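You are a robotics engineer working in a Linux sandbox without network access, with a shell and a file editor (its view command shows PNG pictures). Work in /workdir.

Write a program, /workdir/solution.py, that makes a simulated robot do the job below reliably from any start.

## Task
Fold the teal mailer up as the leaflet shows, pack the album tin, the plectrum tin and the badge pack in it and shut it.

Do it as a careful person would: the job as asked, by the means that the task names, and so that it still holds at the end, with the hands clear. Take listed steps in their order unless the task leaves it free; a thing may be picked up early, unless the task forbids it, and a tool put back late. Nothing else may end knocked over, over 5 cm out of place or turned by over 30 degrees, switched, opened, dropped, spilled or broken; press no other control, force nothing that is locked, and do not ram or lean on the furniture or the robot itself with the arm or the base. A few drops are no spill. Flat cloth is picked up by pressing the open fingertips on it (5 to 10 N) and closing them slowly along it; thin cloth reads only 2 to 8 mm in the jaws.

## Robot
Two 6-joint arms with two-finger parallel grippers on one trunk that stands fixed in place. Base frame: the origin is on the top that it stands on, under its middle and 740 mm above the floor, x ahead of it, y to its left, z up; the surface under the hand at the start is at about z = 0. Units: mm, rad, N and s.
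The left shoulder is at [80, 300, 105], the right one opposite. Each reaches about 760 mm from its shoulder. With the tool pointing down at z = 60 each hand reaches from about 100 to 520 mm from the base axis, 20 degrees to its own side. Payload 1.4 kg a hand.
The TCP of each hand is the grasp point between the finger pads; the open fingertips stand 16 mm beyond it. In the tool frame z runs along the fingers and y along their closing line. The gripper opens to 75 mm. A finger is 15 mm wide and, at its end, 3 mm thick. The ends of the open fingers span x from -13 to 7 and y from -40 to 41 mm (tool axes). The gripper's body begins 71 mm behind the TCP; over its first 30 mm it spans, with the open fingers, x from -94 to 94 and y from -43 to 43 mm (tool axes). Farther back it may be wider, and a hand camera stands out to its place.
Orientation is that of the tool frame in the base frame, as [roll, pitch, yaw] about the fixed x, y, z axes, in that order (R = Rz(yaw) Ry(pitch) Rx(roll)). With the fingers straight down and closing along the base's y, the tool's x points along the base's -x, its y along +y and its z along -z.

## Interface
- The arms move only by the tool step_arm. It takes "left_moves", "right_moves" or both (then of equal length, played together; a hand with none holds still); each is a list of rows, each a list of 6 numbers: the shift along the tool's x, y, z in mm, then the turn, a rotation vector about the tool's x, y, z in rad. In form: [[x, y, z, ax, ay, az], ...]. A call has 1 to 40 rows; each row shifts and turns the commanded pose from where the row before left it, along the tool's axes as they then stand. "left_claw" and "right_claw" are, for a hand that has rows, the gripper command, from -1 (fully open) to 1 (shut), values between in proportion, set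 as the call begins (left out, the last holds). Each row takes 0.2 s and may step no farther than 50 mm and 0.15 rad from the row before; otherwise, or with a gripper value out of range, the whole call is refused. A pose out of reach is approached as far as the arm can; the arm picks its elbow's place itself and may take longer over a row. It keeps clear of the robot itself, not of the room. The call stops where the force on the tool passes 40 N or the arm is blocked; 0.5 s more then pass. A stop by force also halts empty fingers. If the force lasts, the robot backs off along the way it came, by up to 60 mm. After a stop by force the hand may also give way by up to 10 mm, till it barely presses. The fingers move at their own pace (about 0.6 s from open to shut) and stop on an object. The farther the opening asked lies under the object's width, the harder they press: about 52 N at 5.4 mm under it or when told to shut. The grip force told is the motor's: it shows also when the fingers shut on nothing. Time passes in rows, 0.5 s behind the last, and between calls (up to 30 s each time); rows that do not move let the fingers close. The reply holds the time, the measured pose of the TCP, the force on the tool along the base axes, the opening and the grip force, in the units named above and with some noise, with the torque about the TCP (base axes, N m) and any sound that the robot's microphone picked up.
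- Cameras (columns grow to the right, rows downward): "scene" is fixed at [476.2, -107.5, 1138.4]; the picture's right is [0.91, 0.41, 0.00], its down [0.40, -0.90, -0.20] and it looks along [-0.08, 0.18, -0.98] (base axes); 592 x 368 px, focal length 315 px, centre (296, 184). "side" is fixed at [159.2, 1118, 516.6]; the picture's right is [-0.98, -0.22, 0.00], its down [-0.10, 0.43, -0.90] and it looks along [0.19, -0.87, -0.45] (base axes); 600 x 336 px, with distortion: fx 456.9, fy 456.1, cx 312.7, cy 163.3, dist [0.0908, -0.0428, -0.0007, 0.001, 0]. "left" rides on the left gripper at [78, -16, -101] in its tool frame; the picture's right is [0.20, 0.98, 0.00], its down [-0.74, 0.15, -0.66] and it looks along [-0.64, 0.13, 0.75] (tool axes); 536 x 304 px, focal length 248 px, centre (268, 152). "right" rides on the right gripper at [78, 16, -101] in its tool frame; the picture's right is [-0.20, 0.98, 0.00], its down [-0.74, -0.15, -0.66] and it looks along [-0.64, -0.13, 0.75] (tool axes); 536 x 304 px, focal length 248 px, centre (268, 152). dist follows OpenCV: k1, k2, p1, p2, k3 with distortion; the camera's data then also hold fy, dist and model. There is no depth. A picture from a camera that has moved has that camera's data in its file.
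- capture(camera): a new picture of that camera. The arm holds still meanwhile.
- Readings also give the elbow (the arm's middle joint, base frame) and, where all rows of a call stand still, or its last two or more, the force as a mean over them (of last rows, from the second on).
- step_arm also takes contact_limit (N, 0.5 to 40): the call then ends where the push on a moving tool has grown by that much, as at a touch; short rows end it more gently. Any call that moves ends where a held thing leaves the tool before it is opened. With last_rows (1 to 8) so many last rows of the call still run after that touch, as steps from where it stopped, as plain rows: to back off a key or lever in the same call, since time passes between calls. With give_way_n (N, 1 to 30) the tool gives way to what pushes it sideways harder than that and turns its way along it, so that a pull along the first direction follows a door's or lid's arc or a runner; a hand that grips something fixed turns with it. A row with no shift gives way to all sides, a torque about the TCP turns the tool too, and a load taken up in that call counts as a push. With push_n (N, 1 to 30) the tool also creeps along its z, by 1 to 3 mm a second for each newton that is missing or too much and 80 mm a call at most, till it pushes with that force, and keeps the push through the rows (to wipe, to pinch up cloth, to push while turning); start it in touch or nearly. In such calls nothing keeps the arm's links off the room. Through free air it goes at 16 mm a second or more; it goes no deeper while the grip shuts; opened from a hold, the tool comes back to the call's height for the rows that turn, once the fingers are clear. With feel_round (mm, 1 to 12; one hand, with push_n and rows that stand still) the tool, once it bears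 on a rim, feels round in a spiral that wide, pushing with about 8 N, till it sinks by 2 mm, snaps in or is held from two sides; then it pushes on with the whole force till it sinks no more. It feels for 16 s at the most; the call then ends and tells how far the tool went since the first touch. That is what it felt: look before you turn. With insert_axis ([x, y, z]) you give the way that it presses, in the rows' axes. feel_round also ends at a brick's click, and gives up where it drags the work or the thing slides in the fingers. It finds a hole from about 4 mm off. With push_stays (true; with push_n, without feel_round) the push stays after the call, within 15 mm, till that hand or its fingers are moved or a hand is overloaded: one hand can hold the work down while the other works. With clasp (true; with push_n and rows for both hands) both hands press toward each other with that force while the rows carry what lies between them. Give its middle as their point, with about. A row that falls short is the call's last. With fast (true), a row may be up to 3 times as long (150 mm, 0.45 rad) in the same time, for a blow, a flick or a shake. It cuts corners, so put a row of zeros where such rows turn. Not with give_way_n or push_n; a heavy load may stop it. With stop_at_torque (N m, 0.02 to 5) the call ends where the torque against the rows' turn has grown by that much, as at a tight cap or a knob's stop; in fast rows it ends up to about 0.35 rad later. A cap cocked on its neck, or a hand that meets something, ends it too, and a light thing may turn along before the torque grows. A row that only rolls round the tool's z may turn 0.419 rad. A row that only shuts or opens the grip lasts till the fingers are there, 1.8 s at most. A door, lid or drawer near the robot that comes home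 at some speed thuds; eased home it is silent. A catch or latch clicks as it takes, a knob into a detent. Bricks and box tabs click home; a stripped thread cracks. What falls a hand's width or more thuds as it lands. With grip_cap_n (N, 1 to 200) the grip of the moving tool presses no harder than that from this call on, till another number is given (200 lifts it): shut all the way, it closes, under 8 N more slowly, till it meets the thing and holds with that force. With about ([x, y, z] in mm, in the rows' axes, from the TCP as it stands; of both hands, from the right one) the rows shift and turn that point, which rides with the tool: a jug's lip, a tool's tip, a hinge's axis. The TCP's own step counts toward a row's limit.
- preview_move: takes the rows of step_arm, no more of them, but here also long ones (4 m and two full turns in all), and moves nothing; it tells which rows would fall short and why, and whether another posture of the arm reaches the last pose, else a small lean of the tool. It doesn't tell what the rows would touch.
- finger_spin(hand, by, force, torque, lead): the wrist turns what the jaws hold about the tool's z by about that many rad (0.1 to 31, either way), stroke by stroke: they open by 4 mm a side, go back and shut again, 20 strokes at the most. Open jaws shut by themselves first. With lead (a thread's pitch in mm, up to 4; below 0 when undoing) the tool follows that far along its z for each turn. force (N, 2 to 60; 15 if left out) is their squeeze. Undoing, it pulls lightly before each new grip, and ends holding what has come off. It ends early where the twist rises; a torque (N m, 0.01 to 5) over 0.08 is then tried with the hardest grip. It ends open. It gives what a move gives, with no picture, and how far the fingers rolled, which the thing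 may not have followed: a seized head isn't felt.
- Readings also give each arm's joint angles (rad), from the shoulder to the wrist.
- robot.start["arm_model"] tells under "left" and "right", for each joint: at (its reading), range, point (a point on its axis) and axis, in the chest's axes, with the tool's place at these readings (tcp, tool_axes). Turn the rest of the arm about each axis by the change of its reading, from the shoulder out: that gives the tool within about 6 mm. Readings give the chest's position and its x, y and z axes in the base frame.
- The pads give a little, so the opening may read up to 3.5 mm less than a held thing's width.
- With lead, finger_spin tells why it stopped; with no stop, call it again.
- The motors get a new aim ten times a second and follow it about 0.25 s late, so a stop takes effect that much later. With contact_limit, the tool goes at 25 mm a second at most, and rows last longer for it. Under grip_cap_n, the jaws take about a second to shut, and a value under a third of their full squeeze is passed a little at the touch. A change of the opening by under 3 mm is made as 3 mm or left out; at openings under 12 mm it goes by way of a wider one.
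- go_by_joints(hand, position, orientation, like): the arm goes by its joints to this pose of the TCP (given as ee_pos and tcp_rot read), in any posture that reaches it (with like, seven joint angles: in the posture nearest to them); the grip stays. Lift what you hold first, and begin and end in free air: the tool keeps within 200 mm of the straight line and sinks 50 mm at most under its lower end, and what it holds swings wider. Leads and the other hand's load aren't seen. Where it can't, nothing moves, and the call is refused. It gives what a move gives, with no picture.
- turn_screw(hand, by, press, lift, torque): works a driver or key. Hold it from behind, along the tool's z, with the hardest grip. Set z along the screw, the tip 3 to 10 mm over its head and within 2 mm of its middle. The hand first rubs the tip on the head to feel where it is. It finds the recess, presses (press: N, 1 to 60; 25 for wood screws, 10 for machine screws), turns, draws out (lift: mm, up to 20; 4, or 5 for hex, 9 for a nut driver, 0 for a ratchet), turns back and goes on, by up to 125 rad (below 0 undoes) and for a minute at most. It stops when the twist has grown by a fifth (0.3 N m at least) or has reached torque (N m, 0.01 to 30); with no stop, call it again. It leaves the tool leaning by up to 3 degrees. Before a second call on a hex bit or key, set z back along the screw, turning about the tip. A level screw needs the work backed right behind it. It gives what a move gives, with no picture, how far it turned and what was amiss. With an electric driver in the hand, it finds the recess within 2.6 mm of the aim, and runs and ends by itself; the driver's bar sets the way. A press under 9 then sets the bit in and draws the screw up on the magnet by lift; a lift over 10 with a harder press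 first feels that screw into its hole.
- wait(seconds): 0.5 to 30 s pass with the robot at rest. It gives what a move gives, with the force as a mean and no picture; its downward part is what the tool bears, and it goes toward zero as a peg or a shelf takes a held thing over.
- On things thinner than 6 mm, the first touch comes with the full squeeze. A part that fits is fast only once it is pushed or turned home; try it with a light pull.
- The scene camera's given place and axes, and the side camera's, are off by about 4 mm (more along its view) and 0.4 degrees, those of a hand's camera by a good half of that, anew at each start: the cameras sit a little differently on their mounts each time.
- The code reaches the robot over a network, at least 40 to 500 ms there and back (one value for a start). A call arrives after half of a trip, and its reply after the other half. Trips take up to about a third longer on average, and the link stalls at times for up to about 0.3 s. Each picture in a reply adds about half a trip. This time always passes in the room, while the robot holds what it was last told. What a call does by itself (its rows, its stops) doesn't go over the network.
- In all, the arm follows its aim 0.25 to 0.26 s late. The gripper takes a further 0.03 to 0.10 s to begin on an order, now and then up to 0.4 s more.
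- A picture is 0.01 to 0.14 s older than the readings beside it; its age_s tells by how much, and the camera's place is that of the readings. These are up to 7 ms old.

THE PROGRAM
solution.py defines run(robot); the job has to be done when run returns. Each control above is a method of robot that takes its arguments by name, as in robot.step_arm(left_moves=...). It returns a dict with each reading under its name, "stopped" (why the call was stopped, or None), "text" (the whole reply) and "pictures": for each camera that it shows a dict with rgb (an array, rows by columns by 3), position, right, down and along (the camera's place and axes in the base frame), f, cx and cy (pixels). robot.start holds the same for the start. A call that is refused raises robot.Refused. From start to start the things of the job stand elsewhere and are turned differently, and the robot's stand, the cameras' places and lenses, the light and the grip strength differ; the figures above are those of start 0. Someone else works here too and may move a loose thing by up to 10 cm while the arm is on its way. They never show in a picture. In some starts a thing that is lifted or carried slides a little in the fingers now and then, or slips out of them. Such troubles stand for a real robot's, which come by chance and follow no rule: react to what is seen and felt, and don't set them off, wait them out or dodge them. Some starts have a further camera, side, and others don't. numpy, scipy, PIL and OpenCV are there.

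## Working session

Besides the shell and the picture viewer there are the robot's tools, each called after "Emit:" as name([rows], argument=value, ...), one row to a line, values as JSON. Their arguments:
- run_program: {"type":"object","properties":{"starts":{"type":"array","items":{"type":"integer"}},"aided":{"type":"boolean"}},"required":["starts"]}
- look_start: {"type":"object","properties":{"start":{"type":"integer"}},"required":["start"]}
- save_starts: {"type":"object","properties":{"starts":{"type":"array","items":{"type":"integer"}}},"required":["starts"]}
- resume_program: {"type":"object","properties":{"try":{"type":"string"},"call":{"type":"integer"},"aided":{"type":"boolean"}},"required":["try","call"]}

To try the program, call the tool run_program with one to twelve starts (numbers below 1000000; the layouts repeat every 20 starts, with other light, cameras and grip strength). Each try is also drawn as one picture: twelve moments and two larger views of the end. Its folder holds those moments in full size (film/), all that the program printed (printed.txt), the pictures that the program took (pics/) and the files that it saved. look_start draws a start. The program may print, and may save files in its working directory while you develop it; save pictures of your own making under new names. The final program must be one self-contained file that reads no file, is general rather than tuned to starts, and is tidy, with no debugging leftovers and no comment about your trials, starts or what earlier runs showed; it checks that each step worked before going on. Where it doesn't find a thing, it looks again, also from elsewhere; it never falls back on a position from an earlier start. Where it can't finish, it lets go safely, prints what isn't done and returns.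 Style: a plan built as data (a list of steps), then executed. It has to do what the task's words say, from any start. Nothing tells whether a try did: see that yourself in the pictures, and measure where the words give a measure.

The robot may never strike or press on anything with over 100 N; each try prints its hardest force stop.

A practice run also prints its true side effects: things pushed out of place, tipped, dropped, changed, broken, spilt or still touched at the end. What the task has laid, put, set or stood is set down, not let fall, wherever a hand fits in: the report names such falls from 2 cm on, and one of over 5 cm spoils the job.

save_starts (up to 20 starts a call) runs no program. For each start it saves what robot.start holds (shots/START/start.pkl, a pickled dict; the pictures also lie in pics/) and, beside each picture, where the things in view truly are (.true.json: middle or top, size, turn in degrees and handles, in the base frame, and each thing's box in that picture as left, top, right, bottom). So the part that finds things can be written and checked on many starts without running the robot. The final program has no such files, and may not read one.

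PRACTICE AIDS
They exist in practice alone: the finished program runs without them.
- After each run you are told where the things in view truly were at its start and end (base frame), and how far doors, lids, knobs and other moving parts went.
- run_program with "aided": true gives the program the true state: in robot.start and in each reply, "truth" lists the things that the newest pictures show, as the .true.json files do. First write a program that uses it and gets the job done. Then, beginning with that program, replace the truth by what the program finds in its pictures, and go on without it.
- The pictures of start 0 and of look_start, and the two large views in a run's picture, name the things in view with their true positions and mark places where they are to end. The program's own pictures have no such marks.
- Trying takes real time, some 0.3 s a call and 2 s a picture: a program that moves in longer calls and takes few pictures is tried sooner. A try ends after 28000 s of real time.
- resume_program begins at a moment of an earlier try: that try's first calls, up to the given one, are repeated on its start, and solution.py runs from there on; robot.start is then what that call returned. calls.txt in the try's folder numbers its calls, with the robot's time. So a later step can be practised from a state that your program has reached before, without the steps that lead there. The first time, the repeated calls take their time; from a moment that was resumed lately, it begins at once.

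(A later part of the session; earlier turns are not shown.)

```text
truly, parts that move: teal mailer right lid wing turns from 90 (shut) to 0 (open) degrees: 0 at the start, 0 to 106 on the way, 89.2 at the end; teal mailer lid turns from 90 (shut) to 0 (open) degrees: -0 at the start, -1.7 to 91.3 on the way, 91.3 at the end; teal mailer back wall turns from 90 (shut) to 0 (open) degrees: -0 at the start, -0 to 151.1 on the way, 91 at the end; teal mailer right back ear turns from 90 (shut) to 0 (open) degrees: 0 at the start, -36.7 to 171.8 on the way, 89.5 at the end; teal mailer tuck flap turns from 90 (shut) to 0 (open) degrees: -0 at the start, -0 to 122.9 on the way, 88.4 at the end; teal mailer left lid wing turns from 90 (shut) to 0 (open) degrees: 0 at the start, 0 to 172 on the way, 103.2 at the end; teal mailer right outer wall turns from 90 (shut) to 0 (open) degrees: -0 at the start, -0 to 90.1 on the way, 89.7 at the end; teal mailer left back ear turns from 90 (shut) to 0 (open) degrees: 0 at the start, -36.7 to 171.9 on the way, 89.5 at the end
!171 the cameras do not make out the right front ear.
446 F=89 B=91 L=91 T=88 lFE=90 lBE=90 lWg=103 lO=90 lW=81 lI=99 rFE=90 rBE=90 rWg=89 rO=90 rW=80 rI=99 @323,-13,0,-88

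start 37: the program ran to its end; ended at 896 s after 458 calls; force stops 0; side effects: none; picture: runs/060_start37/film.png
truly, at the start (base frame, mm): teal mailer middle [310.0, 102.0, 2.0], turned -95.0 degrees; album tin middle [199.0, -232.0, 8.0], turned -86.0 degrees; teal mailer inside top [314.0, 102.0, 3.0], turned -95.0 degrees; plectrum tin middle [345.0, -228.0, 8.0], turned -33.0 degrees; badge pack middle [492.0, -181.0, 8.0], turned -99.0 degrees; teal mailer left inner wall middle [330.0, 315.0, 2.0], turned to 0.0 degrees (shut 90.0, open 0.0); teal mailer left wall top middle [327.0, 276.0, 2.0], turned to 0.0 degrees (shut 90.0, open 0.0); teal mailer left back ear middle [415.0, 214.0, 2.0], turned to 0.0 degrees (shut 90.0, open 0.0); teal mailer left outer wall middle [323.0, 237.0, 2.0], turned to -0.0 degrees (shut 90.0, open 0.0); teal mailer left lid wing middle [509.0, 198.0, 2.0], turned to 0.0 degrees (shut 90.0, open 0.0); teal mailer left front ear middle [228.0, 232.0, 2.0], turned to -0.0 degrees (shut 90.0, open 0.0); teal mailer back wall middle [405.0, 93.0, 2.0], turned to -0.0 degrees (shut 90.0, open 0.0); teal mailer right inner wall middle [290.0, -111.0, 2.0], turned to 0.0 degrees (shut 90.0, open 0.0); teal mailer lid middle [499.0, 85.0, 2.0], turned to -0.0 degrees (shut 90.0, open 0.0); teal mailer right wall top middle [294.0, -72.0, 2.0], turned to 0.0 degrees (shut 90.0, open 0.0); teal mailer front wall middle [215.0, 111.0, 2.0], turned to -0.0 degrees (shut 90.0, open 0.0)
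truly, at the end (base frame, mm): teal mailer middle [325.0, -20.0, 2.0], turned -90.0 degrees; album tin middle [323.0, -20.0, 11.0], turned -179.0 degrees; teal mailer inside top [329.0, -20.0, 3.0], turned -90.0 degrees; plectrum tin middle [324.0, -20.0, 27.0], turned 1.0 degrees; badge pack middle [327.0, -20.0, 43.0], turned -179.0 degrees; teal mailer right wall top middle [326.0, -115.0, 75.0], turned to 80.0 degrees (shut 90.0, open 0.0); teal mailer right front ear middle [293.0, -115.0, 37.0], turned to 89.5 degrees (shut 90.0, open 0.0); teal mailer right outer wall middle [326.0, -118.0, 38.0], turned to 89.7 degrees (shut 90.0, open 0.0); teal mailer right inner wall middle [326.0, -111.0, 40.0], turned to 99.3 degrees (shut 90.0, open 0.0); teal mailer right lid wing middle [327.0, -107.0, 45.0], turned to 89.2 degrees (shut 90.0, open 0.0); teal mailer right back ear middle [358.0, -115.0, 36.0], turned to 89.5 degrees (shut 90.0, open 0.0); mailer leaflet middle [629.0, 505.0, 133.0], turned -90.0 degrees; teal mailer left wall top middle [325.0, 76.0, 75.0], turned to 80.3 degrees (shut 90.0, open 0.0); teal mailer left front ear middle [292.0, 75.0, 37.0], turned to 89.5 degrees (shut 90.0, open 0.0); teal mailer left outer wall middle [325.0, 79.0, 38.0], turned to 89.7 degrees (shut 90.0, open 0.0); teal mailer left inner wall middle [325.0, 72.0, 40.0], turned to 99.1 degrees (shut 90.0, open 0.0)
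truly, parts that move: teal mailer left inner wall turns from 90 (shut) to 0 (open) degrees: 0 at the start, 0 to 110 on the way, 99.1 at the end; teal mailer left wall top turns from 90 (shut) to 0 (open) degrees: 0 at the start, 0 to 98.2 on the way, 80.3 at the end; teal mailer left back ear turns from 90 (shut) to 0 (open) degrees: 0 at the start, -38.9 to 171.8 on the way, 89.5 at the end; teal mailer left outer wall turns from 90 (shut) to 0 (open) degrees: -0 at the start, -0.1 to 90 on the way, 89.7 at the end; teal mailer left lid wing turns from 90 (shut) to 0 (open) degrees: 0 at the start, 0 to 172 on the way, 103.1 at the end; teal mailer left front ear turns from 90 (shut) to 0 (open) degrees: -0 at the start, -37.7 to 164.8 on the way, 89.5 at the end; teal mailer back wall turns from 90 (shut) to 0 (open) degrees: -0 at the start, -0.1 to 151.9 on the way, 91 at the end; teal mailer right inner wall turns from 90 (shut) to 0 (open) degrees: 0 at the start, 0 to 112 on the way, 99.3 at the end

458 F=89 B=91 L=91 T=88 lFE=90 lBE=90 lWg=103 lO=90 lW=80 lI=99 rFE=90 rBE=90 rWg=89 rO=90 rW=80 rI=99 @325,-20,0,-90
```

```bash
cd /workdir; ls; wc -l src/*.py; cat solution.py; ls runs 2>/dev/null | tail -20
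```

```text
L
P
V
__pycache__
build.py
core.py
dbg.py
dev.py
geo.py
kin.py
lib.py
model.py
ops.py
pics
runs
shots
solution.py
src
start0
tmp
tools.py
  196 src/a_geom.py
   91 src/b_arm.py
  242 src/c_view.py
  180 src/d_belief.py
  369 src/e_motion.py
  769 src/f_steps.py
   70 src/g_plan.py
 1917 total
import sys; sys.path.insert(0,'/workdir')
import dev
def run(robot): dev.go(robot,src='057_',tries=2)
057_start22
057_start26
057_start27
057_start28
057_start33
057_start34
058_start20
059_start28
060_start23
060_start24
060_start25
060_start26
060_start27
060_start29
060_start30
060_start31
060_start32
060_start35
060_start36
060_start37
```

```bash
cd /workdir; cat src/f_steps.py
```

```text
# ---------------------------------------------------------------- getting ready

HUB = vec(0, 52, 0)            # the middle of the flat mailer, in its own frame
ROW = -420                     # the things wait in a row so far to the right
LEANS = (15, 25, 3, -10)       # of the hand that takes a thing up
TCP = np.zeros(3)


def require(condition, complaint):
    if not condition:
        raise Trouble(complaint)


def find_mailer(rig):
    for hand in HANDS:
        rig.go_home(hand)
    for out in (None, 215, 330):
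        for hand in HANDS if out else ():
            rig.travel(hand, Aim(vec(out, -560 * SIDE[hand], 130), upright(180 - 55 * SIDE[hand], 15)))
        view = rig.picture('scene')
        rig.belief.search(view, 260, 180)
        if rig.belief.absorb([view], None):
            rig.items = {name: item for name in KINDS if (item := spot(view, name))}
            return
    raise Trouble('the mailer is not to be seen')


def calibrate(rig, pictures):
    """Each hand pictures the flat mailer from several sides, which shows how its readings are off."""
    for hand in HANDS:
        fitted = 0
        for _ in range(pictures):
            origin, R = rig.frame()
            rig.vantage(hand, origin + R @ HUB + (*rig.dice.uniform(-90, 90, 2), 0), Belief.PARTS[hand], 45)
            rig.belief.loosen(0)
            fitted += rig.belief.absorb([rig.picture(hand)], None) or rig.glance(hand)
        rig.go_home(hand)
        require(fitted >= pictures - 1, f'the {hand} camera does not make out the mailer')


def survey(rig):
    """Looks for the table's far edge, where a wall may begin, unless the scene camera has shown it."""
    for y in (-250, -120):
        if rig.far is None:
            rig.travel('right', Aim(vec(440, y, 190), upright(180, 40)))
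            rig.bound(rig.picture('right'))
    rig.far = rig.far or SHORT_TABLE


# ---------------------------------------------------------------- handling the three things

def in_box(rig, item):
    return rig.angle('front') > 60 and (np.abs(rig.local(item.centre)[:2]) < (80, 50)).all()


def stack_height(rig):
    return CARD + THICK * len(rig.packed)


def sight(rig, view, name):
    """Notes where the view shows a thing: on the table, or fallen into the box."""
    item = spot(view, name)
    if item and in_box(rig, item):
        item = spot(view, name, stack_height(rig))
    if item:
        rig.items[name] = item
    return item


def locate(rig, name):
    """Finds a thing: from above, else with the right hand's camera from one place after another."""
    for place in (None, (230, -400, 180), (400, -400, 180), (400, -180, 180), (250, -180, 180), (250, -230, -100),
                  (300, 0, 200)):
        if place:
            x, y, bearing = place
            tall = max(abs(rig.angle('back')), abs(rig.angle('front'))) > 20
            rig.travel('right', Aim(vec(x, min(y, -260) if tall else y, 130), upright(bearing, 10)), OPEN)
        for camera in ('right', 'scene') if place else ('scene',):
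            if item := sight(rig, rig.picture(camera), name):
                return item
    raise Trouble(f'the {name} is not to be seen')


def best_grasp(rig, item, leans):
    """The grasp across the thing that is best reached and leaves most room: (worth, aim, opening)."""
    opening, grasps = min(item.kind.width + 20, OPEN), []
    clearance, arm = rig.room('right', opening, without=item.name, table=False), rig.belief.arm('right')
    for camera, lean, shift in itertools.product((item.yaw, item.yaw + 180), leans, (0, -14, 14)):
        aim = Aim(item.centre + rz(camera) @ vec(-shift - lean / 5, 0, -4), upright(camera, lean))
        q, miss = arm.posture(aim.place - aim.axes @ TIP, aim.axes)
        above, miss_above = arm.solve(aim.place - aim.axes @ TIP + 70 * Z, aim.axes, q)
        worth = min(clearance(q), clearance(above), 6) + 60 * min(arm.margin(q), arm.margin(above), .15) - miss - miss_above
        grasps.append((worth - abs(shift) / 8 - abs(lean - leans[0]) / 15, aim, opening))
    return max(grasps, key=lambda grasp: grasp[0])


def raised(aim, height):
    return aim._replace(place=aim.place + height * Z)


def draw_near(rig, item):
    """Hooks the fingertips behind a thing that lies out of reach and draws it toward the arm."""
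    base = rig.hands['right'].arm.base
    way = unit((item.centre - base) * (1, 1, 0))
    behind_it = ((item.corners() - base) @ way).max() + 22
    bearing = np.degrees(np.arctan2(way[1], way[0]))
    axes = leaning(way, np.clip((behind_it - 440) / 4.7, 15, 46), bearing + 90)
    rig.travel('right', Aim(base + way * behind_it + 50 * Z, axes), 0)
    rig.move('right', [Aim(base + way * far + height * Z, axes) for far, height in (
        (behind_it, 4), (behind_it - 130, 4), (behind_it - 110, 60))])


def take_aim(rig, name, leans):
    """Brings the open hand over a thing on the table, and looks at it closely. Returns the grasp and its opening."""
    hand, item = rig.hands['right'], locate(rig, name)
    for _ in range(6):
        worth, aim, _ = best_grasp(rig, item, leans)
        if worth < 2 and apart(item.centre, hand.arm.base) > 400:
            draw_near(rig, item)
            item = locate(rig, name)
            continue
        rig.travel('right', raised(aim, 70), OPEN)
        view = rig.picture('right')
        seen = {each: sight(rig, view, each) for each in KINDS if each not in rig.packed}
        item = seen[name] or (item if in_box(rig, item) else locate(rig, name))
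        _, aim, opening = best_grasp(rig, item, leans)
        axes = rig.belief.arm('right').pose(hand.q)[1]
        if apart(rig.tip('right'), aim.place + 70 * Z) < 30 and np.linalg.norm(rotvec(axes.T @ aim.axes)) < .35:
            return aim, opening
    raise Trouble(f'the {name} does not stay put')


def holds(rig, name):
    return -6 < rig.width('right') - KINDS[name].width < 3


def pick(rig, name, leans):
    """Takes a thing up. Returns where it lay."""
    hand = rig.hands['right']
    for _ in range(3):
        aim, opening = take_aim(rig, name, leans)
        rig.move('right', [raised(aim, 40), aim], opening=opening)
        if rig.tip('right')[2] < aim.place[2] + 6:
            rig.grip('right', 0)
            if holds(rig, name):
                break
            rig.grip('right', opening)
        rig.move('right', [raised(aim, 70)])
    else:
        raise Trouble(f'the {name} does not get between the fingers')
    item, (p, R) = rig.items.pop(name), rig.belief.arm('right').pose(hand.read_joints(rig.readings))
    centre, axes = (item.centre - p) @ R * (1, 0, 1), R.T @ rz(np.degrees(np.arctan2(aim.axes[1, 0], aim.axes[0, 0])))
    balls = [(*(centre + axes @ (x * (item.kind.length - 16), y * (item.kind.width - 16), 0)), 10)
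             for x in np.linspace(-.5, .5, 5) for y in (-.5, 0, .5)]
    hand.item, hand.opening = Held(name, centre, axes, np.array(balls)), item.kind.width
    rig.move('right', [raised(aim, 42)])
    return item


def still_held(rig):
    name = rig.hands['right'].item.name
    if not holds(rig, name):
        raise Slip(f'the {name} slipped out of the fingers')


def set_down(rig, aims):
    """Lowers the held thing through the aims, and lets go once it is down."""
    held = rig.hands['right'].item
    still_held(rig)
    rig.move('right', aims, step=12)
    still_held(rig)
    require(rig.tip('right', held.centre)[2] < aims[-1].place[2] + 12, f'the {held.name} has caught on something')
    rig.grip('right', KINDS[held.name].width + 12)
    rig.hands['right'].item = None


def put_in_row(rig):
    """Sets the held thing down at the far end of the row, or else where the row leaves most room."""
    held = rig.hands['right'].item
    others = Solids([item.slab() for item in rig.items.values()] + rig.fixtures)

    def gap(place):
        corners = Item(held.name, place, 0).corners()
        return min(others.distance(np.linspace(corners, corners[::-1], 5).reshape(-1, 3)).min(), 18)
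    places = [vec(x, y, THICK / 2 + 1) for y in (ROW, ROW - 25, ROW + 20) for x in np.arange(min(490, rig.far - 120), 225, -10)]
    aim = Aim(max(places, key=gap), rz(180) @ held.axes.T, held.centre)
    rig.travel('right', raised(aim, 38))
    set_down(rig, [raised(aim, 12), aim])
    rig.move('right', [raised(aim, 60)], step=25)
    sight(rig, rig.picture('right'), held.name) or locate(rig, held.name)


def clear_table(rig):
    """Lays the things in a row at the right, where the mailer won't sweep."""
    for name in KINDS:
        if name not in rig.items:
            locate(rig, name)
    for _ in range(len(KINDS) + 3):
        astray = [item for item in rig.items.values() if item.centre[1] > ROW + 30]
        if not astray:
            return
        pick(rig, max(astray, key=lambda item: best_grasp(rig, item, LEANS)[0]).name, LEANS)
        put_in_row(rig)
    raise Trouble('the things are still in the way')


def pack(rig, name):
    """Sets a thing down in the middle of the box, on those that are in it already."""
    if name in rig.packed:
        return
    rig.inspect('right', slip=1)
    item = pick(rig, name, (25,))
    held, height = rig.hands['right'].item, stack_height(rig) + THICK / 2

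    def over(y, z):
        return (0, y, z), rz(-90) @ held.axes.T, held.centre
    if not in_box(rig, item):
        rig.approach('right', None, *over(-32, 120))
    set_down(rig, [rig.at(*over(y, z)) for y, z in ((-8, 95), (1, 70), (2, height + 14), (2, height))])
    rig.packed.append(name)
    rig.move('right', [rig.at(*over(y, z)) for y, z in ((1, 70), (-8, 95), (-40, 120))])


# ---------------------------------------------------------------- sliding the flat mailer

# Pairs of places on the flat mailer's outline for two fingertips, each as (x, y, and the way out of it), after
# how unsure the hold is: inner corners cage the mailer, plain edges hold it by friction.
CLASPS = [(doubt, [(vec(s * x, y, 0), unit([s * out_x, out_y, 0])) for x, y, out_x, out_y in pair[::order]])
          for doubt, *pair in ((0, (148, 59, 1, 1), (-148, -59, -1, -1)), (0, (81, 241, .8, .6), (-148, -59, -1, -1)),
                               (60, (50, 313, 0, 1), (50, -131.5, 0, -1)), (60, (249, 10, 1, 0), (-249, 10, -1, 0)))
          for s in (1, -1) for order in (1, -1)]


def workplace(rig):
    """Where the middle of the flat mailer can turn clear of the trunk, the leaflet and the wall."""
    return vec(min(342, rig.far - 250), -55, 0)


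def course(rig, point, turn):
    """The way of a point of the mailer as it goes to the workplace with this turn."""
    origin, R = rig.frame()
    hub, goal = origin + R @ HUB, workplace(rig)
    shares = np.linspace(0, 1, max(3, int(abs(turn) / 5), int(apart(hub, goal) / 12)) + 1)
    return np.array([hub + (goal - hub) * f + rz(turn * f) @ R @ (point - HUB) for f in shares])


def attitude(rig, hand, way, pushing):
    """How awkward it is to push along a way on the table, and the hand's axes for it. The hand leans out when far,
    and so that the fingers' slanted side does not ride up on the card; if need be it turns its camera aside."""
    arm, clearance = rig.belief.arm(hand), rig.room(hand, 0, table=False)
    reach, middle = apart(way, arm.base), unit((way[len(way) // 2] - arm.base) * (1, 1, 0))
    lean = min(14 + 13 * middle @ unit(pushing[len(way) // 2]), np.interp(reach.min(), [160, 280], [2, 27]))
    best = np.inf, None
    for aside in (0, 35, -35, 70, -70):
        cost = abs(aside) / 7 + max(reach.max() - 450, 0) / 2
        if cost < best[0]:
            camera = np.degrees(np.arctan2(middle[1], middle[0])) + 180 + SIDE[hand] * aside
            axes = leaning(middle, max(lean, (reach.max() - 395) / 4.5), camera)
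            found = [arm.posture(place - axes @ TIP, axes) for place in way[[0, len(way) // 2, -1]]]
            cost += max(10 * miss + 10 * max(14 - clearance(q), 0) + 500 * max(.2 - arm.margin(q), 0) for q, miss in found)
            best = min(best, (cost, axes), key=lambda choice: choice[0])
    return best


def plan_stroke(rig, turns, failed):
    """The clasp, the turn and the hands' axes that gain most for the least strain."""
    best = np.inf, None
    for turn, (doubt, clasp) in itertools.product(sorted(turns, key=abs, reverse=True), CLASPS):
        ways = [course(rig, corner + 20 * out, turn) for corner, out in clasp]
        cost, axes = doubt - abs(turn) + 2 * max(110 - (ways[0] - ways[1])[:, 1].min(), 0), {}
        cost += 40 * sum(each is clasp for each in failed)
        for hand, way, other in zip(HANDS, ways, ways[::-1]):
            if cost < min(best[0], 400):
                strain, axes[hand] = attitude(rig, hand, way, other - way)
                cost += strain
        if cost < min(best[0], 400):
            best = cost, (clasp, turn, axes)
    require(best[1], 'the hands cannot get at the mailer')
    return best[1]


def stroke(rig, clasp, turn, axes):
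    """Cages the mailer between two fingertips that bear lightly on the table, and slides it."""
    origin, R = rig.frame()
    outside, inside = ({hand: course(rig, corner + gap * out, turn) for hand, (corner, out) in zip(HANDS, clasp)}
                       for gap in (24, 6))
    for hand in HANDS:
        rig.travel(hand, Aim(outside[hand][0] + 35 * Z, axes[hand]), 0)
    rig.inspect('left', slip=1)
    require(apart(rig.frame()[0], origin) < 8, 'the mailer was moved')

    def both(aims, **options):
        rig.move_both({hand: [Aim(place, axes[hand], TIP, push) for place, push in aims(hand)] for hand in HANDS}, **options)

    def caging(hand, squeeze=4):
        """Places on the table, with the push that presses, squeezes and overcomes the tip's friction.
        A finger that squeezes away from its arm's base tends to rise, so it presses harder."""
        way, steps = inside[hand] + table[hand], np.diff(inside[hand], axis=0, prepend=inside[hand][:1])
        gaps, base = map(unit, inside[OTHER[hand]] - inside[hand]), rig.hands[hand].arm.base
        return [(place, squeeze * gap + 3 * step / max(np.linalg.norm(step), 4) - (4 + 2.5 * max(gap @ unit(place - base), 0)) * Z)
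                for place, gap, step in zip(way, gaps, steps)]
    both(lambda hand: [(outside[hand][0] + height * Z, TCP) for height in (8, -4)], step=12)
    table = {hand: (rig.tip(hand)[2] - .5) * Z for hand in HANDS}
    both(lambda hand: [caging(hand, 0)[0], caging(hand)[0]], step=8)
    both(lambda hand: caging(hand)[1:], step=40, rest=1)
    both(lambda hand: [(outside[hand][-1] + table[hand] + height * Z, TCP) for height in (2, 50)], step=15)
    rig.belief.lay(workplace(rig) - rz(turn) @ R @ HUB, rig.belief.mean[5] + turn, 10)
    rig.belief.search(rig.picture('scene'), 90, 36)
    rig.inspect('right')


def slide(rig):
    """Brings the flat mailer to the workplace, its lid to the left."""
    clasp, failed = None, []
    for _ in range(14):
        origin, R = rig.frame()
        turn, way = wrap(-rig.belief.mean[5]), apart(origin + R @ HUB, workplace(rig))
        if abs(turn) < 6 and way < 15:
< truncated lines 321-460 >
...his one, hold the front wall at its own side."""
    let_go(rig, OTHER[hand])
    grasp = (55 * SIDE[hand], 90 - 90 * SIDE[hand])
    if rig.hands[hand].pinch != grasp:
        pinch_front(rig, hand, *grasp, 30)


def swing(rig, hand, point, axis, angle):
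    """Turns the hand about an axis given in the mailer's frame."""
    place, axes = rig.belief.arm(hand).pose(rig.hands[hand].q)
    pivot = rig.at(point, np.eye(3))
    turn = turned(pivot.axes @ axis * np.radians(angle))
    rig.move(hand, [Aim(pivot.place + turn @ (place - pivot.place), turn @ axes, TCP)], step=6, rest=1)


def carry(rig, hand, goal, yaw):
    """Drags the box by its front wall."""
    rig.go_home(OTHER[hand])
    (origin, _), turn = rig.frame(), wrap(yaw - rig.belief.mean[5])
    place, axes = rig.belief.arm(hand).pose(rig.hands[hand].q)
    aims = [Aim(origin + (goal - origin) * f + rz(turn * f) @ (place - origin) + 2 * Z, rz(turn * f) @ axes, TCP)
            for f in np.linspace(0, 1, max(2, int(abs(turn) / 6), int(apart(goal, origin) / 15)) + 1)]
    rig.move(hand, aims + [raised(aims[-1], -2)], step=30, rest=1)
    rig.belief.lay(goal, yaw, 6)
    rig.inspect(OTHER[hand], {'front': (55, 100), 'back': (60, 105)})


def turn_box(rig):
    """Turns the box so that its front is toward the robot and a hand can work at each side, clear of the leaflet."""
    goal = vec(318, np.interp(rig.far, [600, 680], [-42, -18]), 0)
    for _ in range(4):
        yaw = wrap(rig.belief.mean[5])
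        if abs(yaw + 90) < 5 and apart(rig.frame()[0], goal) < 12:
            return
        if yaw > -40:
            pinch_front(rig, 'right', -20, 180, 10)
            carry(rig, 'right', vec(320, -30, 0), -55)
        else:
            hold_front(rig, 'right')
            carry(rig, 'right', goal, -90)
    raise Trouble('the box does not turn with the hand')


# ---------------------------------------------------------------- ears and side walls

# Fingertip paths at the right side (x, y, z, down, back, roll); they are mirrored for the left.
EAR_PATHS = {
    'back ear': ([(185, 115, 65, 40, 12, -20), (122, 105, 26, 40, 12, -20), (133, 52, 24, 40, 12, -20),
                  (120, 29, 24, 40, 12, -20), (95, 22, 27, 40, 24, -20), (73, 33, 29, 40, 36, -20),
                  (62, 47, 28, 40, 36, -20), (58, 57, 26, 40, 36, -20), (56, 64, 25, 40, 36, -20)],
                 [(62, 25, 45, 40, 36, -20), (80, 10, 95, 40, 30, -20), (150, 0, 110, 40, 20, -20)]),
    'front ear': ([(160, -112, 70, 40, -15, 80), (122, -102, 40, 40, -15, 80), (133, -54, 36, 40, -15, 80),
                   (120, -31, 36, 40, -15, 80), (95, -22, 37, 40, -15, 80), (73, -28, 37, 40, -15, 80),
                   (62, -41, 36, 40, -24, 80), (58, -52, 36, 40, -24, 80), (56, -60, 36, 40, -24, 80)],
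                  [(62, -25, 50, 40, -20, 80), (80, -10, 100, 40, -15, 80), (150, 0, 110, 40, -15, 80)])}


def sweep_finger(rig, hand, path):
    there, back = ([((SIDE[hand] * x, y, z), inward(hand, *angles)) for x, y, z, *angles in leg] for leg in path)
    rig.approach(hand, 0, *there[0])
    rig.move(hand, [rig.at(*pose) for pose in there], step=12, rest=1)
    rig.move(hand, [rig.at(*pose) for pose in back])


def fold_ear(rig, hand, ear):
    """Sweeps an ear round until it lies against its own wall; it springs back to about a right angle."""
    crease = f'{hand} {ear}'
    for _ in range(3):
        if rig.angle(crease) < 72:
            hold_front(rig, OTHER[hand])
            sweep_finger(rig, hand, EAR_PATHS[ear])
            rig.belief.expect({crease: 83})
            rig.inspect(hand, {'back': (55, 105), crease: (-50, 110)})
    require(rig.angle(crease) >= 72, f'the {crease} does not stay in')


def square_up(rig, hand):
    """Sets front and back wall just short of upright: the side wall has to pass over their ears, but between
    the two of them and in front of the wing."""
    holder, best = OTHER[hand], 86.5
    hold_front(rig, holder)
    for _ in range(6):
        rig.inspect(hand, {'front': (60, 100), 'back': (55, 105)})
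        if abs(rig.angle('front') - best) > 2.5:
            swing(rig, holder, (0, -59, 1.5), X, rig.angle('front') - best)
            rig.belief.expect({'front': best})
        elif abs(rig.angle('back') - best) > 2.7:
            nudge_back(rig, hand, best)
        else:
            return


def nudge_back(rig, hand, angle):
    """Tilts the back wall to this angle by pushing on the wing, from behind or from the front."""
    def on_wing(back):
        R, t = rig.belief.mailer().folded({'back': back}).frames[hand + ' wing']
        return rig.local(R @ (SIDE[hand] * 128, 198, 0) + t)[1:]
    (y0, z0), (y1, z1) = on_wing(rig.angle('back')), on_wing(angle)
    way, slant0, slant1 = (1, 20, 10) if angle > rig.angle('back') else (-1, 35, 35)
    there = [(x, y0 + 26 * way, z0, 35, slant0, 0) for x in (190, 130)] + [(128, y1 + 6 * way, z1, 35, slant1, 0)]
    sweep_finger(rig, hand, (there, [(x, y1 + 34 * way, z1, 35, slant1, 0) for x in (128, 200)]))
    rig.belief.expect({'back': angle})


def roll_wall(rig, hand):
    """Raises a side wall and rolls it over the ears and down inside, with the open hand astride it."""
    side, holder = SIDE[hand], OTHER[hand]

    def pose(x, z, tilt, opening=0, forward=10, push=(0, 0)):
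        """For the outer fingertip."""
        return (side * x, -12, z), ry(side * tilt) @ upright(-90, forward), (0, side * opening / 2, 16), (side * push[0], 0, push[1])

    def go(poses, step=12, **options):
        rig.move(hand, [rig.at(*each) for each in poses], step, **options)

    def under(angle):
        return 98.3 + 128 * cs(angle)[0] + 4 * cs(angle)[1], 1.5 + 128 * cs(angle)[1] - 4 * cs(angle)[0]

    def over(angle):
        return 95 - 52 * cs(angle)[1] + 4 * cs(angle)[0], 74.5 + 52 * cs(angle)[0] + 4 * cs(angle)[1]
    rig.approach(hand, 0, *pose(275, 45, 55))
    go([pose(272, 12, 55)])
    swing(rig, holder, (-side * 98, 0, 0), Y, -side * 7)
    go([pose(228, 12, 55), pose(*under(12), 55)])
    swing(rig, holder, (-side * 98, 0, 0), Y, side * 7)
    go([pose(*under(angle), 55) for angle in (22, 35)])
    go([pose(*under(35), 55, OPEN)], opening=OPEN)
    go([pose(*under(angle), 45, OPEN) for angle in (50, 65, 80, 90, 98)], 14)
    go([pose(*over(angle), tilt, OPEN, 28, -2 * np.array(cs(angle))) for angle, tilt in ((30, 38), (50, 28), (70, 18), (90, 8))])
    go([pose(x, z, 0, OPEN, 28, (1, -3)) for x, z in ((44, 65), (45, 52), (49, 38), (56, 25))], 10)


def latch(rig, hand):
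    """Pinches the rolled wall flat, then draws it down with a light grip until both tabs click into the floor."""
    def go(z, force=0, step=10, **options):
        rig.move(hand, [rig.at((SIDE[hand] * 95, -12, z), upright(-90, 28), push=-force * Z)], step, **options)
    own = rig.hands[hand]
    own.clicks, own.pinch = 0, 'side wall'
    for cap in (200, 35, 35):
        go(32, opening=0, cap=cap, rest=4)
        rig.grip(hand, 15)
        if own.clicks < 2:
            rig.grip(hand, 0, cap=8, rows=6)
        for force in (16, 24, 28):
            if own.clicks < 2:
                go(27, force, 5, rest=1, lead=False)
        if own.clicks >= 2:
            break
        go(30)
    place, axes = rig.belief.arm(hand).pose(own.read_joints(rig.readings))
    rig.move(hand, [Aim(place + 3 * Z, axes, TCP)], step=10)
    rig.grip(hand, 38, rows=4)
    own.pinch = None
    go(105, step=20)


def fold_side(rig, hand):
    if rig.hands[hand].clicks < 2:
        for ear in EAR_PATHS:
            fold_ear(rig, hand, ear)
        square_up(rig, hand)
        roll_wall(rig, hand)
        latch(rig, hand)
    latched = {f'{hand} outer': 90, f'{hand} top': 80, f'{hand} inner': 99, f'{hand} front ear': 90, f'{hand} back ear': 90}
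    rig.belief.expect(latched, 1)
    if rig.hands[hand].clicks < 2:
        rig.inspect(hand, {f'{hand} outer': (0, 100), f'{hand} top': (0, 95), f'{hand} inner': (0, 105)})
        raise Trouble(f'the tabs of the {hand} wall did not click')
    rig.belief.fast += latched
    rig.inspect(hand)
    let_go(rig, OTHER[hand])


# ---------------------------------------------------------------- the lid

HANDLE = (-58, 61, 130), inward('left', 15, 0, 90)      # where the left hand pinches the upright lid and its wing


def lid_crease(rig):
    back = rig.angle('back')
    return vec(0, 60.5 + 72.8 * cs(back)[0], 1.5 + 72.8 * cs(back)[1])


def lid_lean(rig):
    return rig.angle('lid') + rig.angle('back') - 90


def on_lid(rig, lean, place, axes, point=TIP, push=TCP):
    """An aim given for the lid standing upright, as it is when the lid leans that far forward."""
    return rig.at(lid_crease(rig) + rx(lean) @ (vec(*place) - (0, 60.5, 74.3)), rx(lean) @ axes, point, push)


def fold_left_wing(rig):
    """Folds the left wing flat on the lid with the open hand, and keeps the two pinched as a handle."""
    hold_front(rig, 'right')
    (_, _, z), axes = HANDLE
    finger = (0, -OPEN / 2 * np.sign(axes[1, 1]), 16)

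    def at_wing(angle, radius=48):
        return rig.at((-87 - radius * cs(angle)[0], 64 - radius * cs(angle)[1], z), axes, finger)
    rig.approach('left', OPEN, (-178, 95, z), inward('left', 28, 15, 90), finger)
    rig.move('left', [at_wing(-28, 52)] + [at_wing(angle) for angle in (0, 20, 45, 70, 90, 110, 125, 135)], step=14)
    rig.move('left', [on_lid(rig, 0, *HANDLE)], step=30, opening=0, rest=4)
    rig.hands['left'].pinch = 'wing'
    rig.belief.expect({'left wing': 172, 'lid': 90 - rig.angle('back')})
    let_go(rig, 'right')


def fold_right_wing(rig):
    """Pushes the right wing in and holds it there while the left hand lowers the lid far enough to catch it."""
    def at_wing(angle, lean=0, radius=46):
        place = (87 + radius * cs(angle)[0] + 4 * cs(angle)[1], 64 - radius * cs(angle)[1] + 4 * cs(angle)[0], 134)
        return on_lid(rig, lean, place, rx(-lean) @ inward('right', 30, np.interp(angle, [-25, 90], [0, 15]), 70))

    def handle(lean):
        return on_lid(rig, lean, *HANDLE)
    rig.approach('right', 0, (178, 92, 134), inward('right', 30, 15, 70))
    rig.move('right', [at_wing(-28, 0, 52)] + [at_wing(angle) for angle in (0, 20, 45, 70, 90, 112)], step=14)
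    leans = range(5, 41, 5)
    rig.move_both({'left': [handle(lean) for lean in leans], 'right': [at_wing(112, lean) for lean in leans]}, step=25)
    last = at_wing(112, 40)
    rig.move_both({'left': [handle(45)], 'right': [last._replace(place=last.place + rig.frame()[1] @ (70, -10, 25))]}, step=20)
    rig.belief.expect({'right wing': 90, 'lid': 135 - rig.angle('back')})
    rig.inspect('right', {'lid': (20, 65), 'tuck': (-5, 100), 'right wing': (-10, 115)})


def tilt_lid(rig, lean, pushes):
    """Turns the hands that hold the lid about its crease, each with its push."""
    pivot, tracks = rig.at(lid_crease(rig), np.eye(3)), {}
    turns = [turned(pivot.axes @ X * np.radians(angle)) for angle in np.linspace(0, lean - lid_lean(rig), 6)[1:]]
    for hand, push in pushes.items():
        place, axes = rig.belief.arm(hand).pose(rig.hands[hand].q)
        tracks[hand] = rig.track(hand, [Aim(pivot.place + T @ (place - pivot.place), T @ axes, TCP, push) for T in turns], 30)
    rig.play(tracks, rest=1)
    rig.belief.expect({'lid': lean + 90 - rig.angle('back')})


def bend_tuck(rig, narrowest):
    """Bends the tuck flap under with one finger of the right hand, and then squeezes it toward the lid."""
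    R, lean = rig.frame()[1], lid_lean(rig)
    finger = vec(0, -OPEN / 2 * np.sign(upright(0)[1, 1]), 16)

    def on_tuck(bend, radius):
        c, s = cs(bend)
        return on_lid(rig, lean, (25, 60.5 - radius * s + 2 * c, 189.3 + radius * c + 2 * s), np.eye(3)).place

    def pushing(bend, force):
        slope = lean + bend
        axes = rx(np.interp(slope, [50, 125], [15, 0])) @ upright(0, np.interp(slope, [50, 125], [45, 35]))
        return Aim(on_tuck(bend, 54), R @ axes, finger, R @ vec(0, -cs(slope)[0], -cs(slope)[1]) * force)

    def astride(bend):
        low, high = on_tuck(bend, 48), on_lid(rig, lean, (25, 62.5, 141.3), np.eye(3)).place
        _, y, z = (high - low) @ R
        return Aim((low + high) / 2, R @ rx(np.degrees(np.arctan2(z, y))) @ upright(0, 35), TIP, -3 * Z)
    rig.travel('right', rig.at((25, -48, 222), rx(15) @ upright(0, 48), finger), OPEN)
    rig.move('right', [pushing(-5, 0)] + [pushing(bend, 4.5) for bend in (10, 30, 50, 65, 82)], step=14)
    for bend, opening in zip((90, 100, 110, 120, 128), np.linspace(71, narrowest, 5)):
        rig.move('right', [astride(bend)], 8, opening=opening, rest=1)


def tuck_in(rig):
    """Both hands lower the lid, the right one with the tuck flap bent under, till its edge is behind the front wall."""
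    require(rig.hands['left'].pinch == 'wing', 'the left hand has lost the lid')
    for narrowest in (39, 35, 31, 31):
        if lid_lean(rig) > 50:
            tilt_lid(rig, 43, {'left': TCP})
            rig.inspect('right', {'lid': (20, 65), 'tuck': (20, 115)})
        bend_tuck(rig, narrowest)
        tilt_lid(rig, 67, {'left': TCP, 'right': -3 * Z})
        place, axes = rig.belief.arm('right').pose(rig.hands['right'].q)
        rig.move('right', [Aim(place + 5 * Z, axes, TCP)], opening=62, rest=3)
        rig.move('right', [Aim(place + rig.frame()[1] @ (45, -14, 48), axes, TCP)], step=20)
        rig.belief.expect({'tuck': 105})
        rig.inspect('right', {'lid': (35, 90), 'tuck': (20, 120)}, slip=10)
        if lid_lean(rig) > 61 and rig.angle('tuck') > 88:
            return
    raise Trouble('the tuck flap does not go in behind the front wall')


def shut_lid(rig):
    """The right hand takes the lid over from the left one, and presses it home."""
    axes = inward('right', 52, 10, 90)

    def on_top(lean, force=0, above=0):
        return on_lid(rig, lean, (45, 62.5 + above, 162), rx(-lean) @ axes, TIP, -force * Z)
    for force in (16, 22):
        lean = lid_lean(rig)
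        rig.travel('right', on_top(lean, above=35), 0)
        rig.move('right', [on_top(lean + 2, 3)], step=10)
        if rig.hands['left'].pinch:
            R, (place, held) = rig.frame()[1] @ rx(lean), rig.belief.arm('left').pose(rig.hands['left'].q)
            rig.move('left', [Aim(place + R @ (0, 4, 0), held, TCP)], opening=24, rest=3)
            rig.move('left', [Aim(place + R @ (-58, 6, 0), turned(R @ Y * .2) @ held, TCP)])
            rig.hands['left'].pinch = None
            rig.belief.expect({'left wing': 100})
            rig.go_home('left')
        rig.move('right', [on_top(*each) for each in ((max(lean, 78), 5), (88, 6), (90, 11), (90, force))], step=8, rest=1)
        rig.move('right', [on_top(90), on_top(90, above=35), rig.at((140, -20, 150), axes)], step=10)
        rig.belief.expect({'lid': 180 - rig.angle('back'), 'tuck': 89}, 3)
        rig.inspect('right', {'lid': (20, 95)})
        if lid_lean(rig) > 81:
            return
    raise Trouble('the lid does not stay shut')


def clear_hands(rig):
    for hand in HANDS:
        let_go(rig, hand)
        rig.go_home(hand)
```

```bash
cd /workdir; sed -n 315,465p src/f_steps.py; cat src/g_plan.py
```

```text
    """Brings the flat mailer to the workplace, its lid to the left."""
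    clasp, failed = None, []
    for _ in range(14):
        origin, R = rig.frame()
        turn, way = wrap(-rig.belief.mean[5]), apart(origin + R @ HUB, workplace(rig))
        if abs(turn) < 6 and way < 15:
            return
        failed = failed + [clasp] if way > 50 else []
        turns = {0} if way > 50 else {turn / np.ceil(max(abs(turn), 1) / most) for most in (62, 46, 31, 20)}
        clasp, turn, axes = plan_stroke(rig, turns, failed)
        stroke(rig, clasp, turn, axes)
    raise Trouble('the mailer does not follow the fingers')


# ---------------------------------------------------------------- front and back wall

def let_go(rig, hand):
    """Lifts a hand off the card that it holds down or pinches."""
    own = rig.hands[hand]
    if own.pinch or own.load.any():
        if own.pinch:
            rig.grip(hand, 49)
        own.pinch = None
        place, axes = rig.belief.arm(hand).pose(own.q)
        rig.move(hand, [Aim(place + height * Z, axes, TCP) for height in (3, 60)])


def hold_down(rig, hand, place, axes, force):
    let_go(rig, hand)
    rig.approach(hand, 0, (*place, 40), axes)
    rig.move(hand, [rig.at((*place, 5), axes), rig.at((*place, 3), axes, push=-force * Z)], step=10, lead=False)


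def pry(rig, hand, crease, x, tilt):
    """Presses a fingertip on the edge of a flat flap and takes it up by friction, till its crease takes a set."""
    panel, force = PANELS[crease], 13
    hinge, away = panel.crease + x * X, panel.away
    edge = hinge + away * panel.length

    def go(place, push=TCP, share=0, step=10):
        rig.move(hand, [rig.at(place, leaning(-away, tilt - 4 * share, 180), push=push)], step, lead=False)
    rig.approach(hand, 0, edge + 15 * away + 35 * Z, leaning(-away, tilt, 180))
    go(edge + 15 * away - 3 * Z, -5 * Z)
    table = rig.tip(hand)[2] * Z
    go(edge + 3 * away + table, -force * away - 6 * Z)
    go(edge + 3 * away + table + 3 * Z, -force * away + Z, step=3)
    for angle in (8, 14, 20, 26, 33, 42, 50):
        along, up = away * cs(angle)[0] + Z * cs(angle)[1], Z * cs(angle)[0] - away * cs(angle)[1]
        go(hinge + along * panel.length + 3 * away + table, up * (1.5 + .08 * angle) - force * along, angle / 40, 4)
        if apart(rig.local(rig.tip(hand)), hinge) < panel.length - 17:
            break
    height = rig.tip(hand)[2] + 3
    go(edge + 22 * away + height * Z, step=15)
    rig.belief.expect({crease: 12})
    rig.inspect(hand, {crease: (-2, 30)})


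def start_crease(rig, hand, crease, x):
    for tilt in (-3, 2, -7, -3):
        if rig.angle(crease) < 8.5:
            pry(rig, hand, crease, x, tilt)
    require(rig.angle(crease) >= 8.5, f'the edge of the {crease} does not come up')


def lift_tuck(rig):
    """Raises the far edge of the tuck flap a little, so that a finger can get under the lid."""
    if rig.angle('tuck') < 8.5:
        hold_down(rig, 'right', (0, 196), leaning(Y, 35, -170), 17)
        start_crease(rig, 'left', 'tuck', 0)
        let_go(rig, 'right')


def behind(rig, crease, x, axes, angle, radius, force):
    """The fingertip behind a wall that stands at this angle, pushing it on."""
    panel = PANELS[crease]
    along, up = panel.away * cs(angle)[0] + Z * cs(angle)[1], Z * cs(angle)[0] - panel.away * cs(angle)[1]
    return rig.at(panel.crease + x * X + 1.5 * Z + along * radius - 4 * up, axes, push=up * force)


def fold_front(rig):
    """Folds the front wall well past upright, since it springs back."""
    hold_down(rig, 'left', (-25, 28), leaning(-Y, 25, 170), 19)
    start_crease(rig, 'right', 'front', -25)
    axes = leaning(Y, 45, 180)
    for force in (19, 23, 26):
        rig.approach('right', 0, (-25, -155, 25), axes)
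        rig.move('right', [rig.at((-25, -145, 4), axes), rig.at((-25, -119, 4), axes)], step=10)
        arc = [behind(rig, 'front', -25, axes, angle, 58, 4) for angle in (25, 40, 55, 70, 85, 100, 115, 130, 140)]
        rig.move('right', arc, lead=False)
        rig.move('right', [behind(rig, 'front', -25, axes, *press) for press in ((150, 58, 10), (160, 58, force))], 6, lead=False)
        rig.move('right', [rig.at((-25, y, z), axes) for y, z in ((-30, 45), (-70, 75), (-125, 105))])
        rig.belief.expect({'front': 80})
        rig.inspect('right', {'front': (0, 105), 'left front ear': (-45, 10), 'right front ear': (-45, 10)})
        if rig.angle('front') > 72:
            return let_go(rig, 'left')
        start_crease(rig, 'right', 'front', -25)
    raise Trouble('the front wall does not stay up')


def fold_back(rig):
    """Carries lid and back wall over on one finger, and presses the crease till the wall stays upright.
    The finger goes in under the lid first and slides outward as it rises, so that only the wall's crease gives."""
    if rig.angle('back') < 8:
        lift_tuck(rig)
    hold_down(rig, 'right', (-160, 15), leaning(X, 25, -90), 18)
    axes = leaning(-Y, 50, 180)

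    def push(steps, step):
        rig.move('left', [behind(rig, 'back', -48, axes, *each) for each in steps], step, lead=False)
    for force in (27, 30, 32):
        if rig.angle('back') < 50:
            rig.approach('left', 0, (-48, 340, 35), axes)
            rig.move('left', [rig.at((-48, y, z), axes) for y, z in ((330, 4), (295, 4), (232, 9))], step=12)
            push([(angle, 170 + angle / 8, 1.3) for angle in (8, 16, 25, 35, 45, 55, 65, 80, 100)], 20)
            push([(angle, radius, 240 / radius) for angle, radius in ((95, 150), (92, 100), (90, 60))], 20)
        else:
            rig.approach('left', 0, (-48, 150, 55), axes)
        push([(angle, 58, 4) for angle in (90, 105, 120, 130, 140)], 15)
        push([(150, 58, 12), (155, 58, 20), (150, 58, 8), (155, 58, 20), (158, 58, force - 4)], 8)
        push([(155, 58, 10), (160, 58, force - 4), (162, 58, force)], 8)
        rig.move('left', [rig.at((-48, y, z), axes) for y, z in ((30, 42), (75, 62), (160, 85))])
        rig.belief.expect({'back': 90, 'left back ear': -25, 'right back ear': -25})
        rig.inspect('left', {'back': (0, 108), 'lid': (-15, 100), 'left back ear': (-55, 10), 'right back ear': (-55, 10)})
        if rig.angle('back') > 88:
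            return let_go(rig, 'right')
    raise Trouble('the back wall does not stay upright')


# ---------------------------------------------------------------- holding the box by its front wall

def pinch_front(rig, hand, x, camera, forward):
    let_go(rig, hand)

    def grasp(radius):
        angle = rig.angle('front')
        return (x, -59 - radius * cs(angle)[0], 1.5 + radius * cs(angle)[1]), rx(90 - angle) @ upright(camera, forward), TCP
    rig.approach(hand, 49, *grasp(118))
    rig.move(hand, [rig.at(*grasp(100)), rig.at(*grasp(58))])
    rig.grip(hand, 0)
    require(1 < rig.width(hand) < 8, 'the front wall is not between the fingers')
    rig.hands[hand].pinch = (x, camera)
    rig.belief.loosen(3)


def hold_front(rig, hand):
    """Has this hand, and only this one, hold the front wall at its own side."""
    let_go(rig, OTHER[hand])
    grasp = (55 * SIDE[hand], 90 - 90 * SIDE[hand])
    if rig.hands[hand].pinch != grasp:
        pinch_front(rig, hand, *grasp, 30)



# ---------------------------------------------------------------- the plan

PLAN = [
    ('find the mailer', find_mailer),
    ('line the cameras up', calibrate, 3),
    ('find the far edge of the table', survey),
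    ('lay the things aside', clear_table),
    ('slide the mailer into place', slide),
    ('line the cameras up there', calibrate, 4),
    ('lift the edge of the tuck flap', lift_tuck),
    ('fold up the front wall', fold_front),
    ('fold up the back wall', fold_back),
    ('turn the box', turn_box),
    ('fold in the left back ear', fold_ear, 'left', 'back ear'),
    ('fold in the left front ear', fold_ear, 'left', 'front ear'),
    ('fold in the right back ear', fold_ear, 'right', 'back ear'),
    ('fold in the right front ear', fold_ear, 'right', 'front ear'),
    ('roll the right wall', fold_side, 'right'),
    ('roll the left wall', fold_side, 'left'),
    ('pack the album tin', pack, 'album tin'),
    ('pack the plectrum tin', pack, 'plectrum tin'),
    ('pack the badge pack', pack, 'badge pack'),
    ('fold the left wing', fold_left_wing),
    ('fold the right wing', fold_right_wing),
    ('tuck the flap in', tuck_in),
    ('shut the lid', shut_lid),
    ('take the hands away', clear_hands),
]
TRIES = 3


def recover(rig):
    """Frees the hands after a mishap. The left one keeps the lid, which it could not take hold of again."""
    for hand, own in rig.hands.items():
        if own.item and not holds(rig, own.item.name):
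            own.item = None
        if own.pinch != 'wing':
            if own.pinch:
                let_go(rig, hand)
            rig.back_out(hand)
        if own.item:
            put_in_row(rig)


def perform(rig, what, action, *arguments):
    """Tries a step a few times; a thing that slips out of the fingers is taken up again more often than that."""
    spent = 0
    while spent < TRIES:
        try:
            if spent:
                recover(rig)
            action(rig, *arguments)
            return True
        except Trouble as trouble:
            print(f'Trying to {what}: {trouble}.')
            spent += .25 if isinstance(trouble, Slip) else 1
    return False


def run(robot):
    rig = Rig(robot)
    for index, step in enumerate(PLAN):
        if not perform(rig, *step):
            perform(rig, 'let go', recover)
            perform(rig, *PLAN[-1])
            print('Not done:', '; '.join(what for what, *_ in PLAN[index:-1]))
            return
    print('The mailer is folded, packed and shut.')
```

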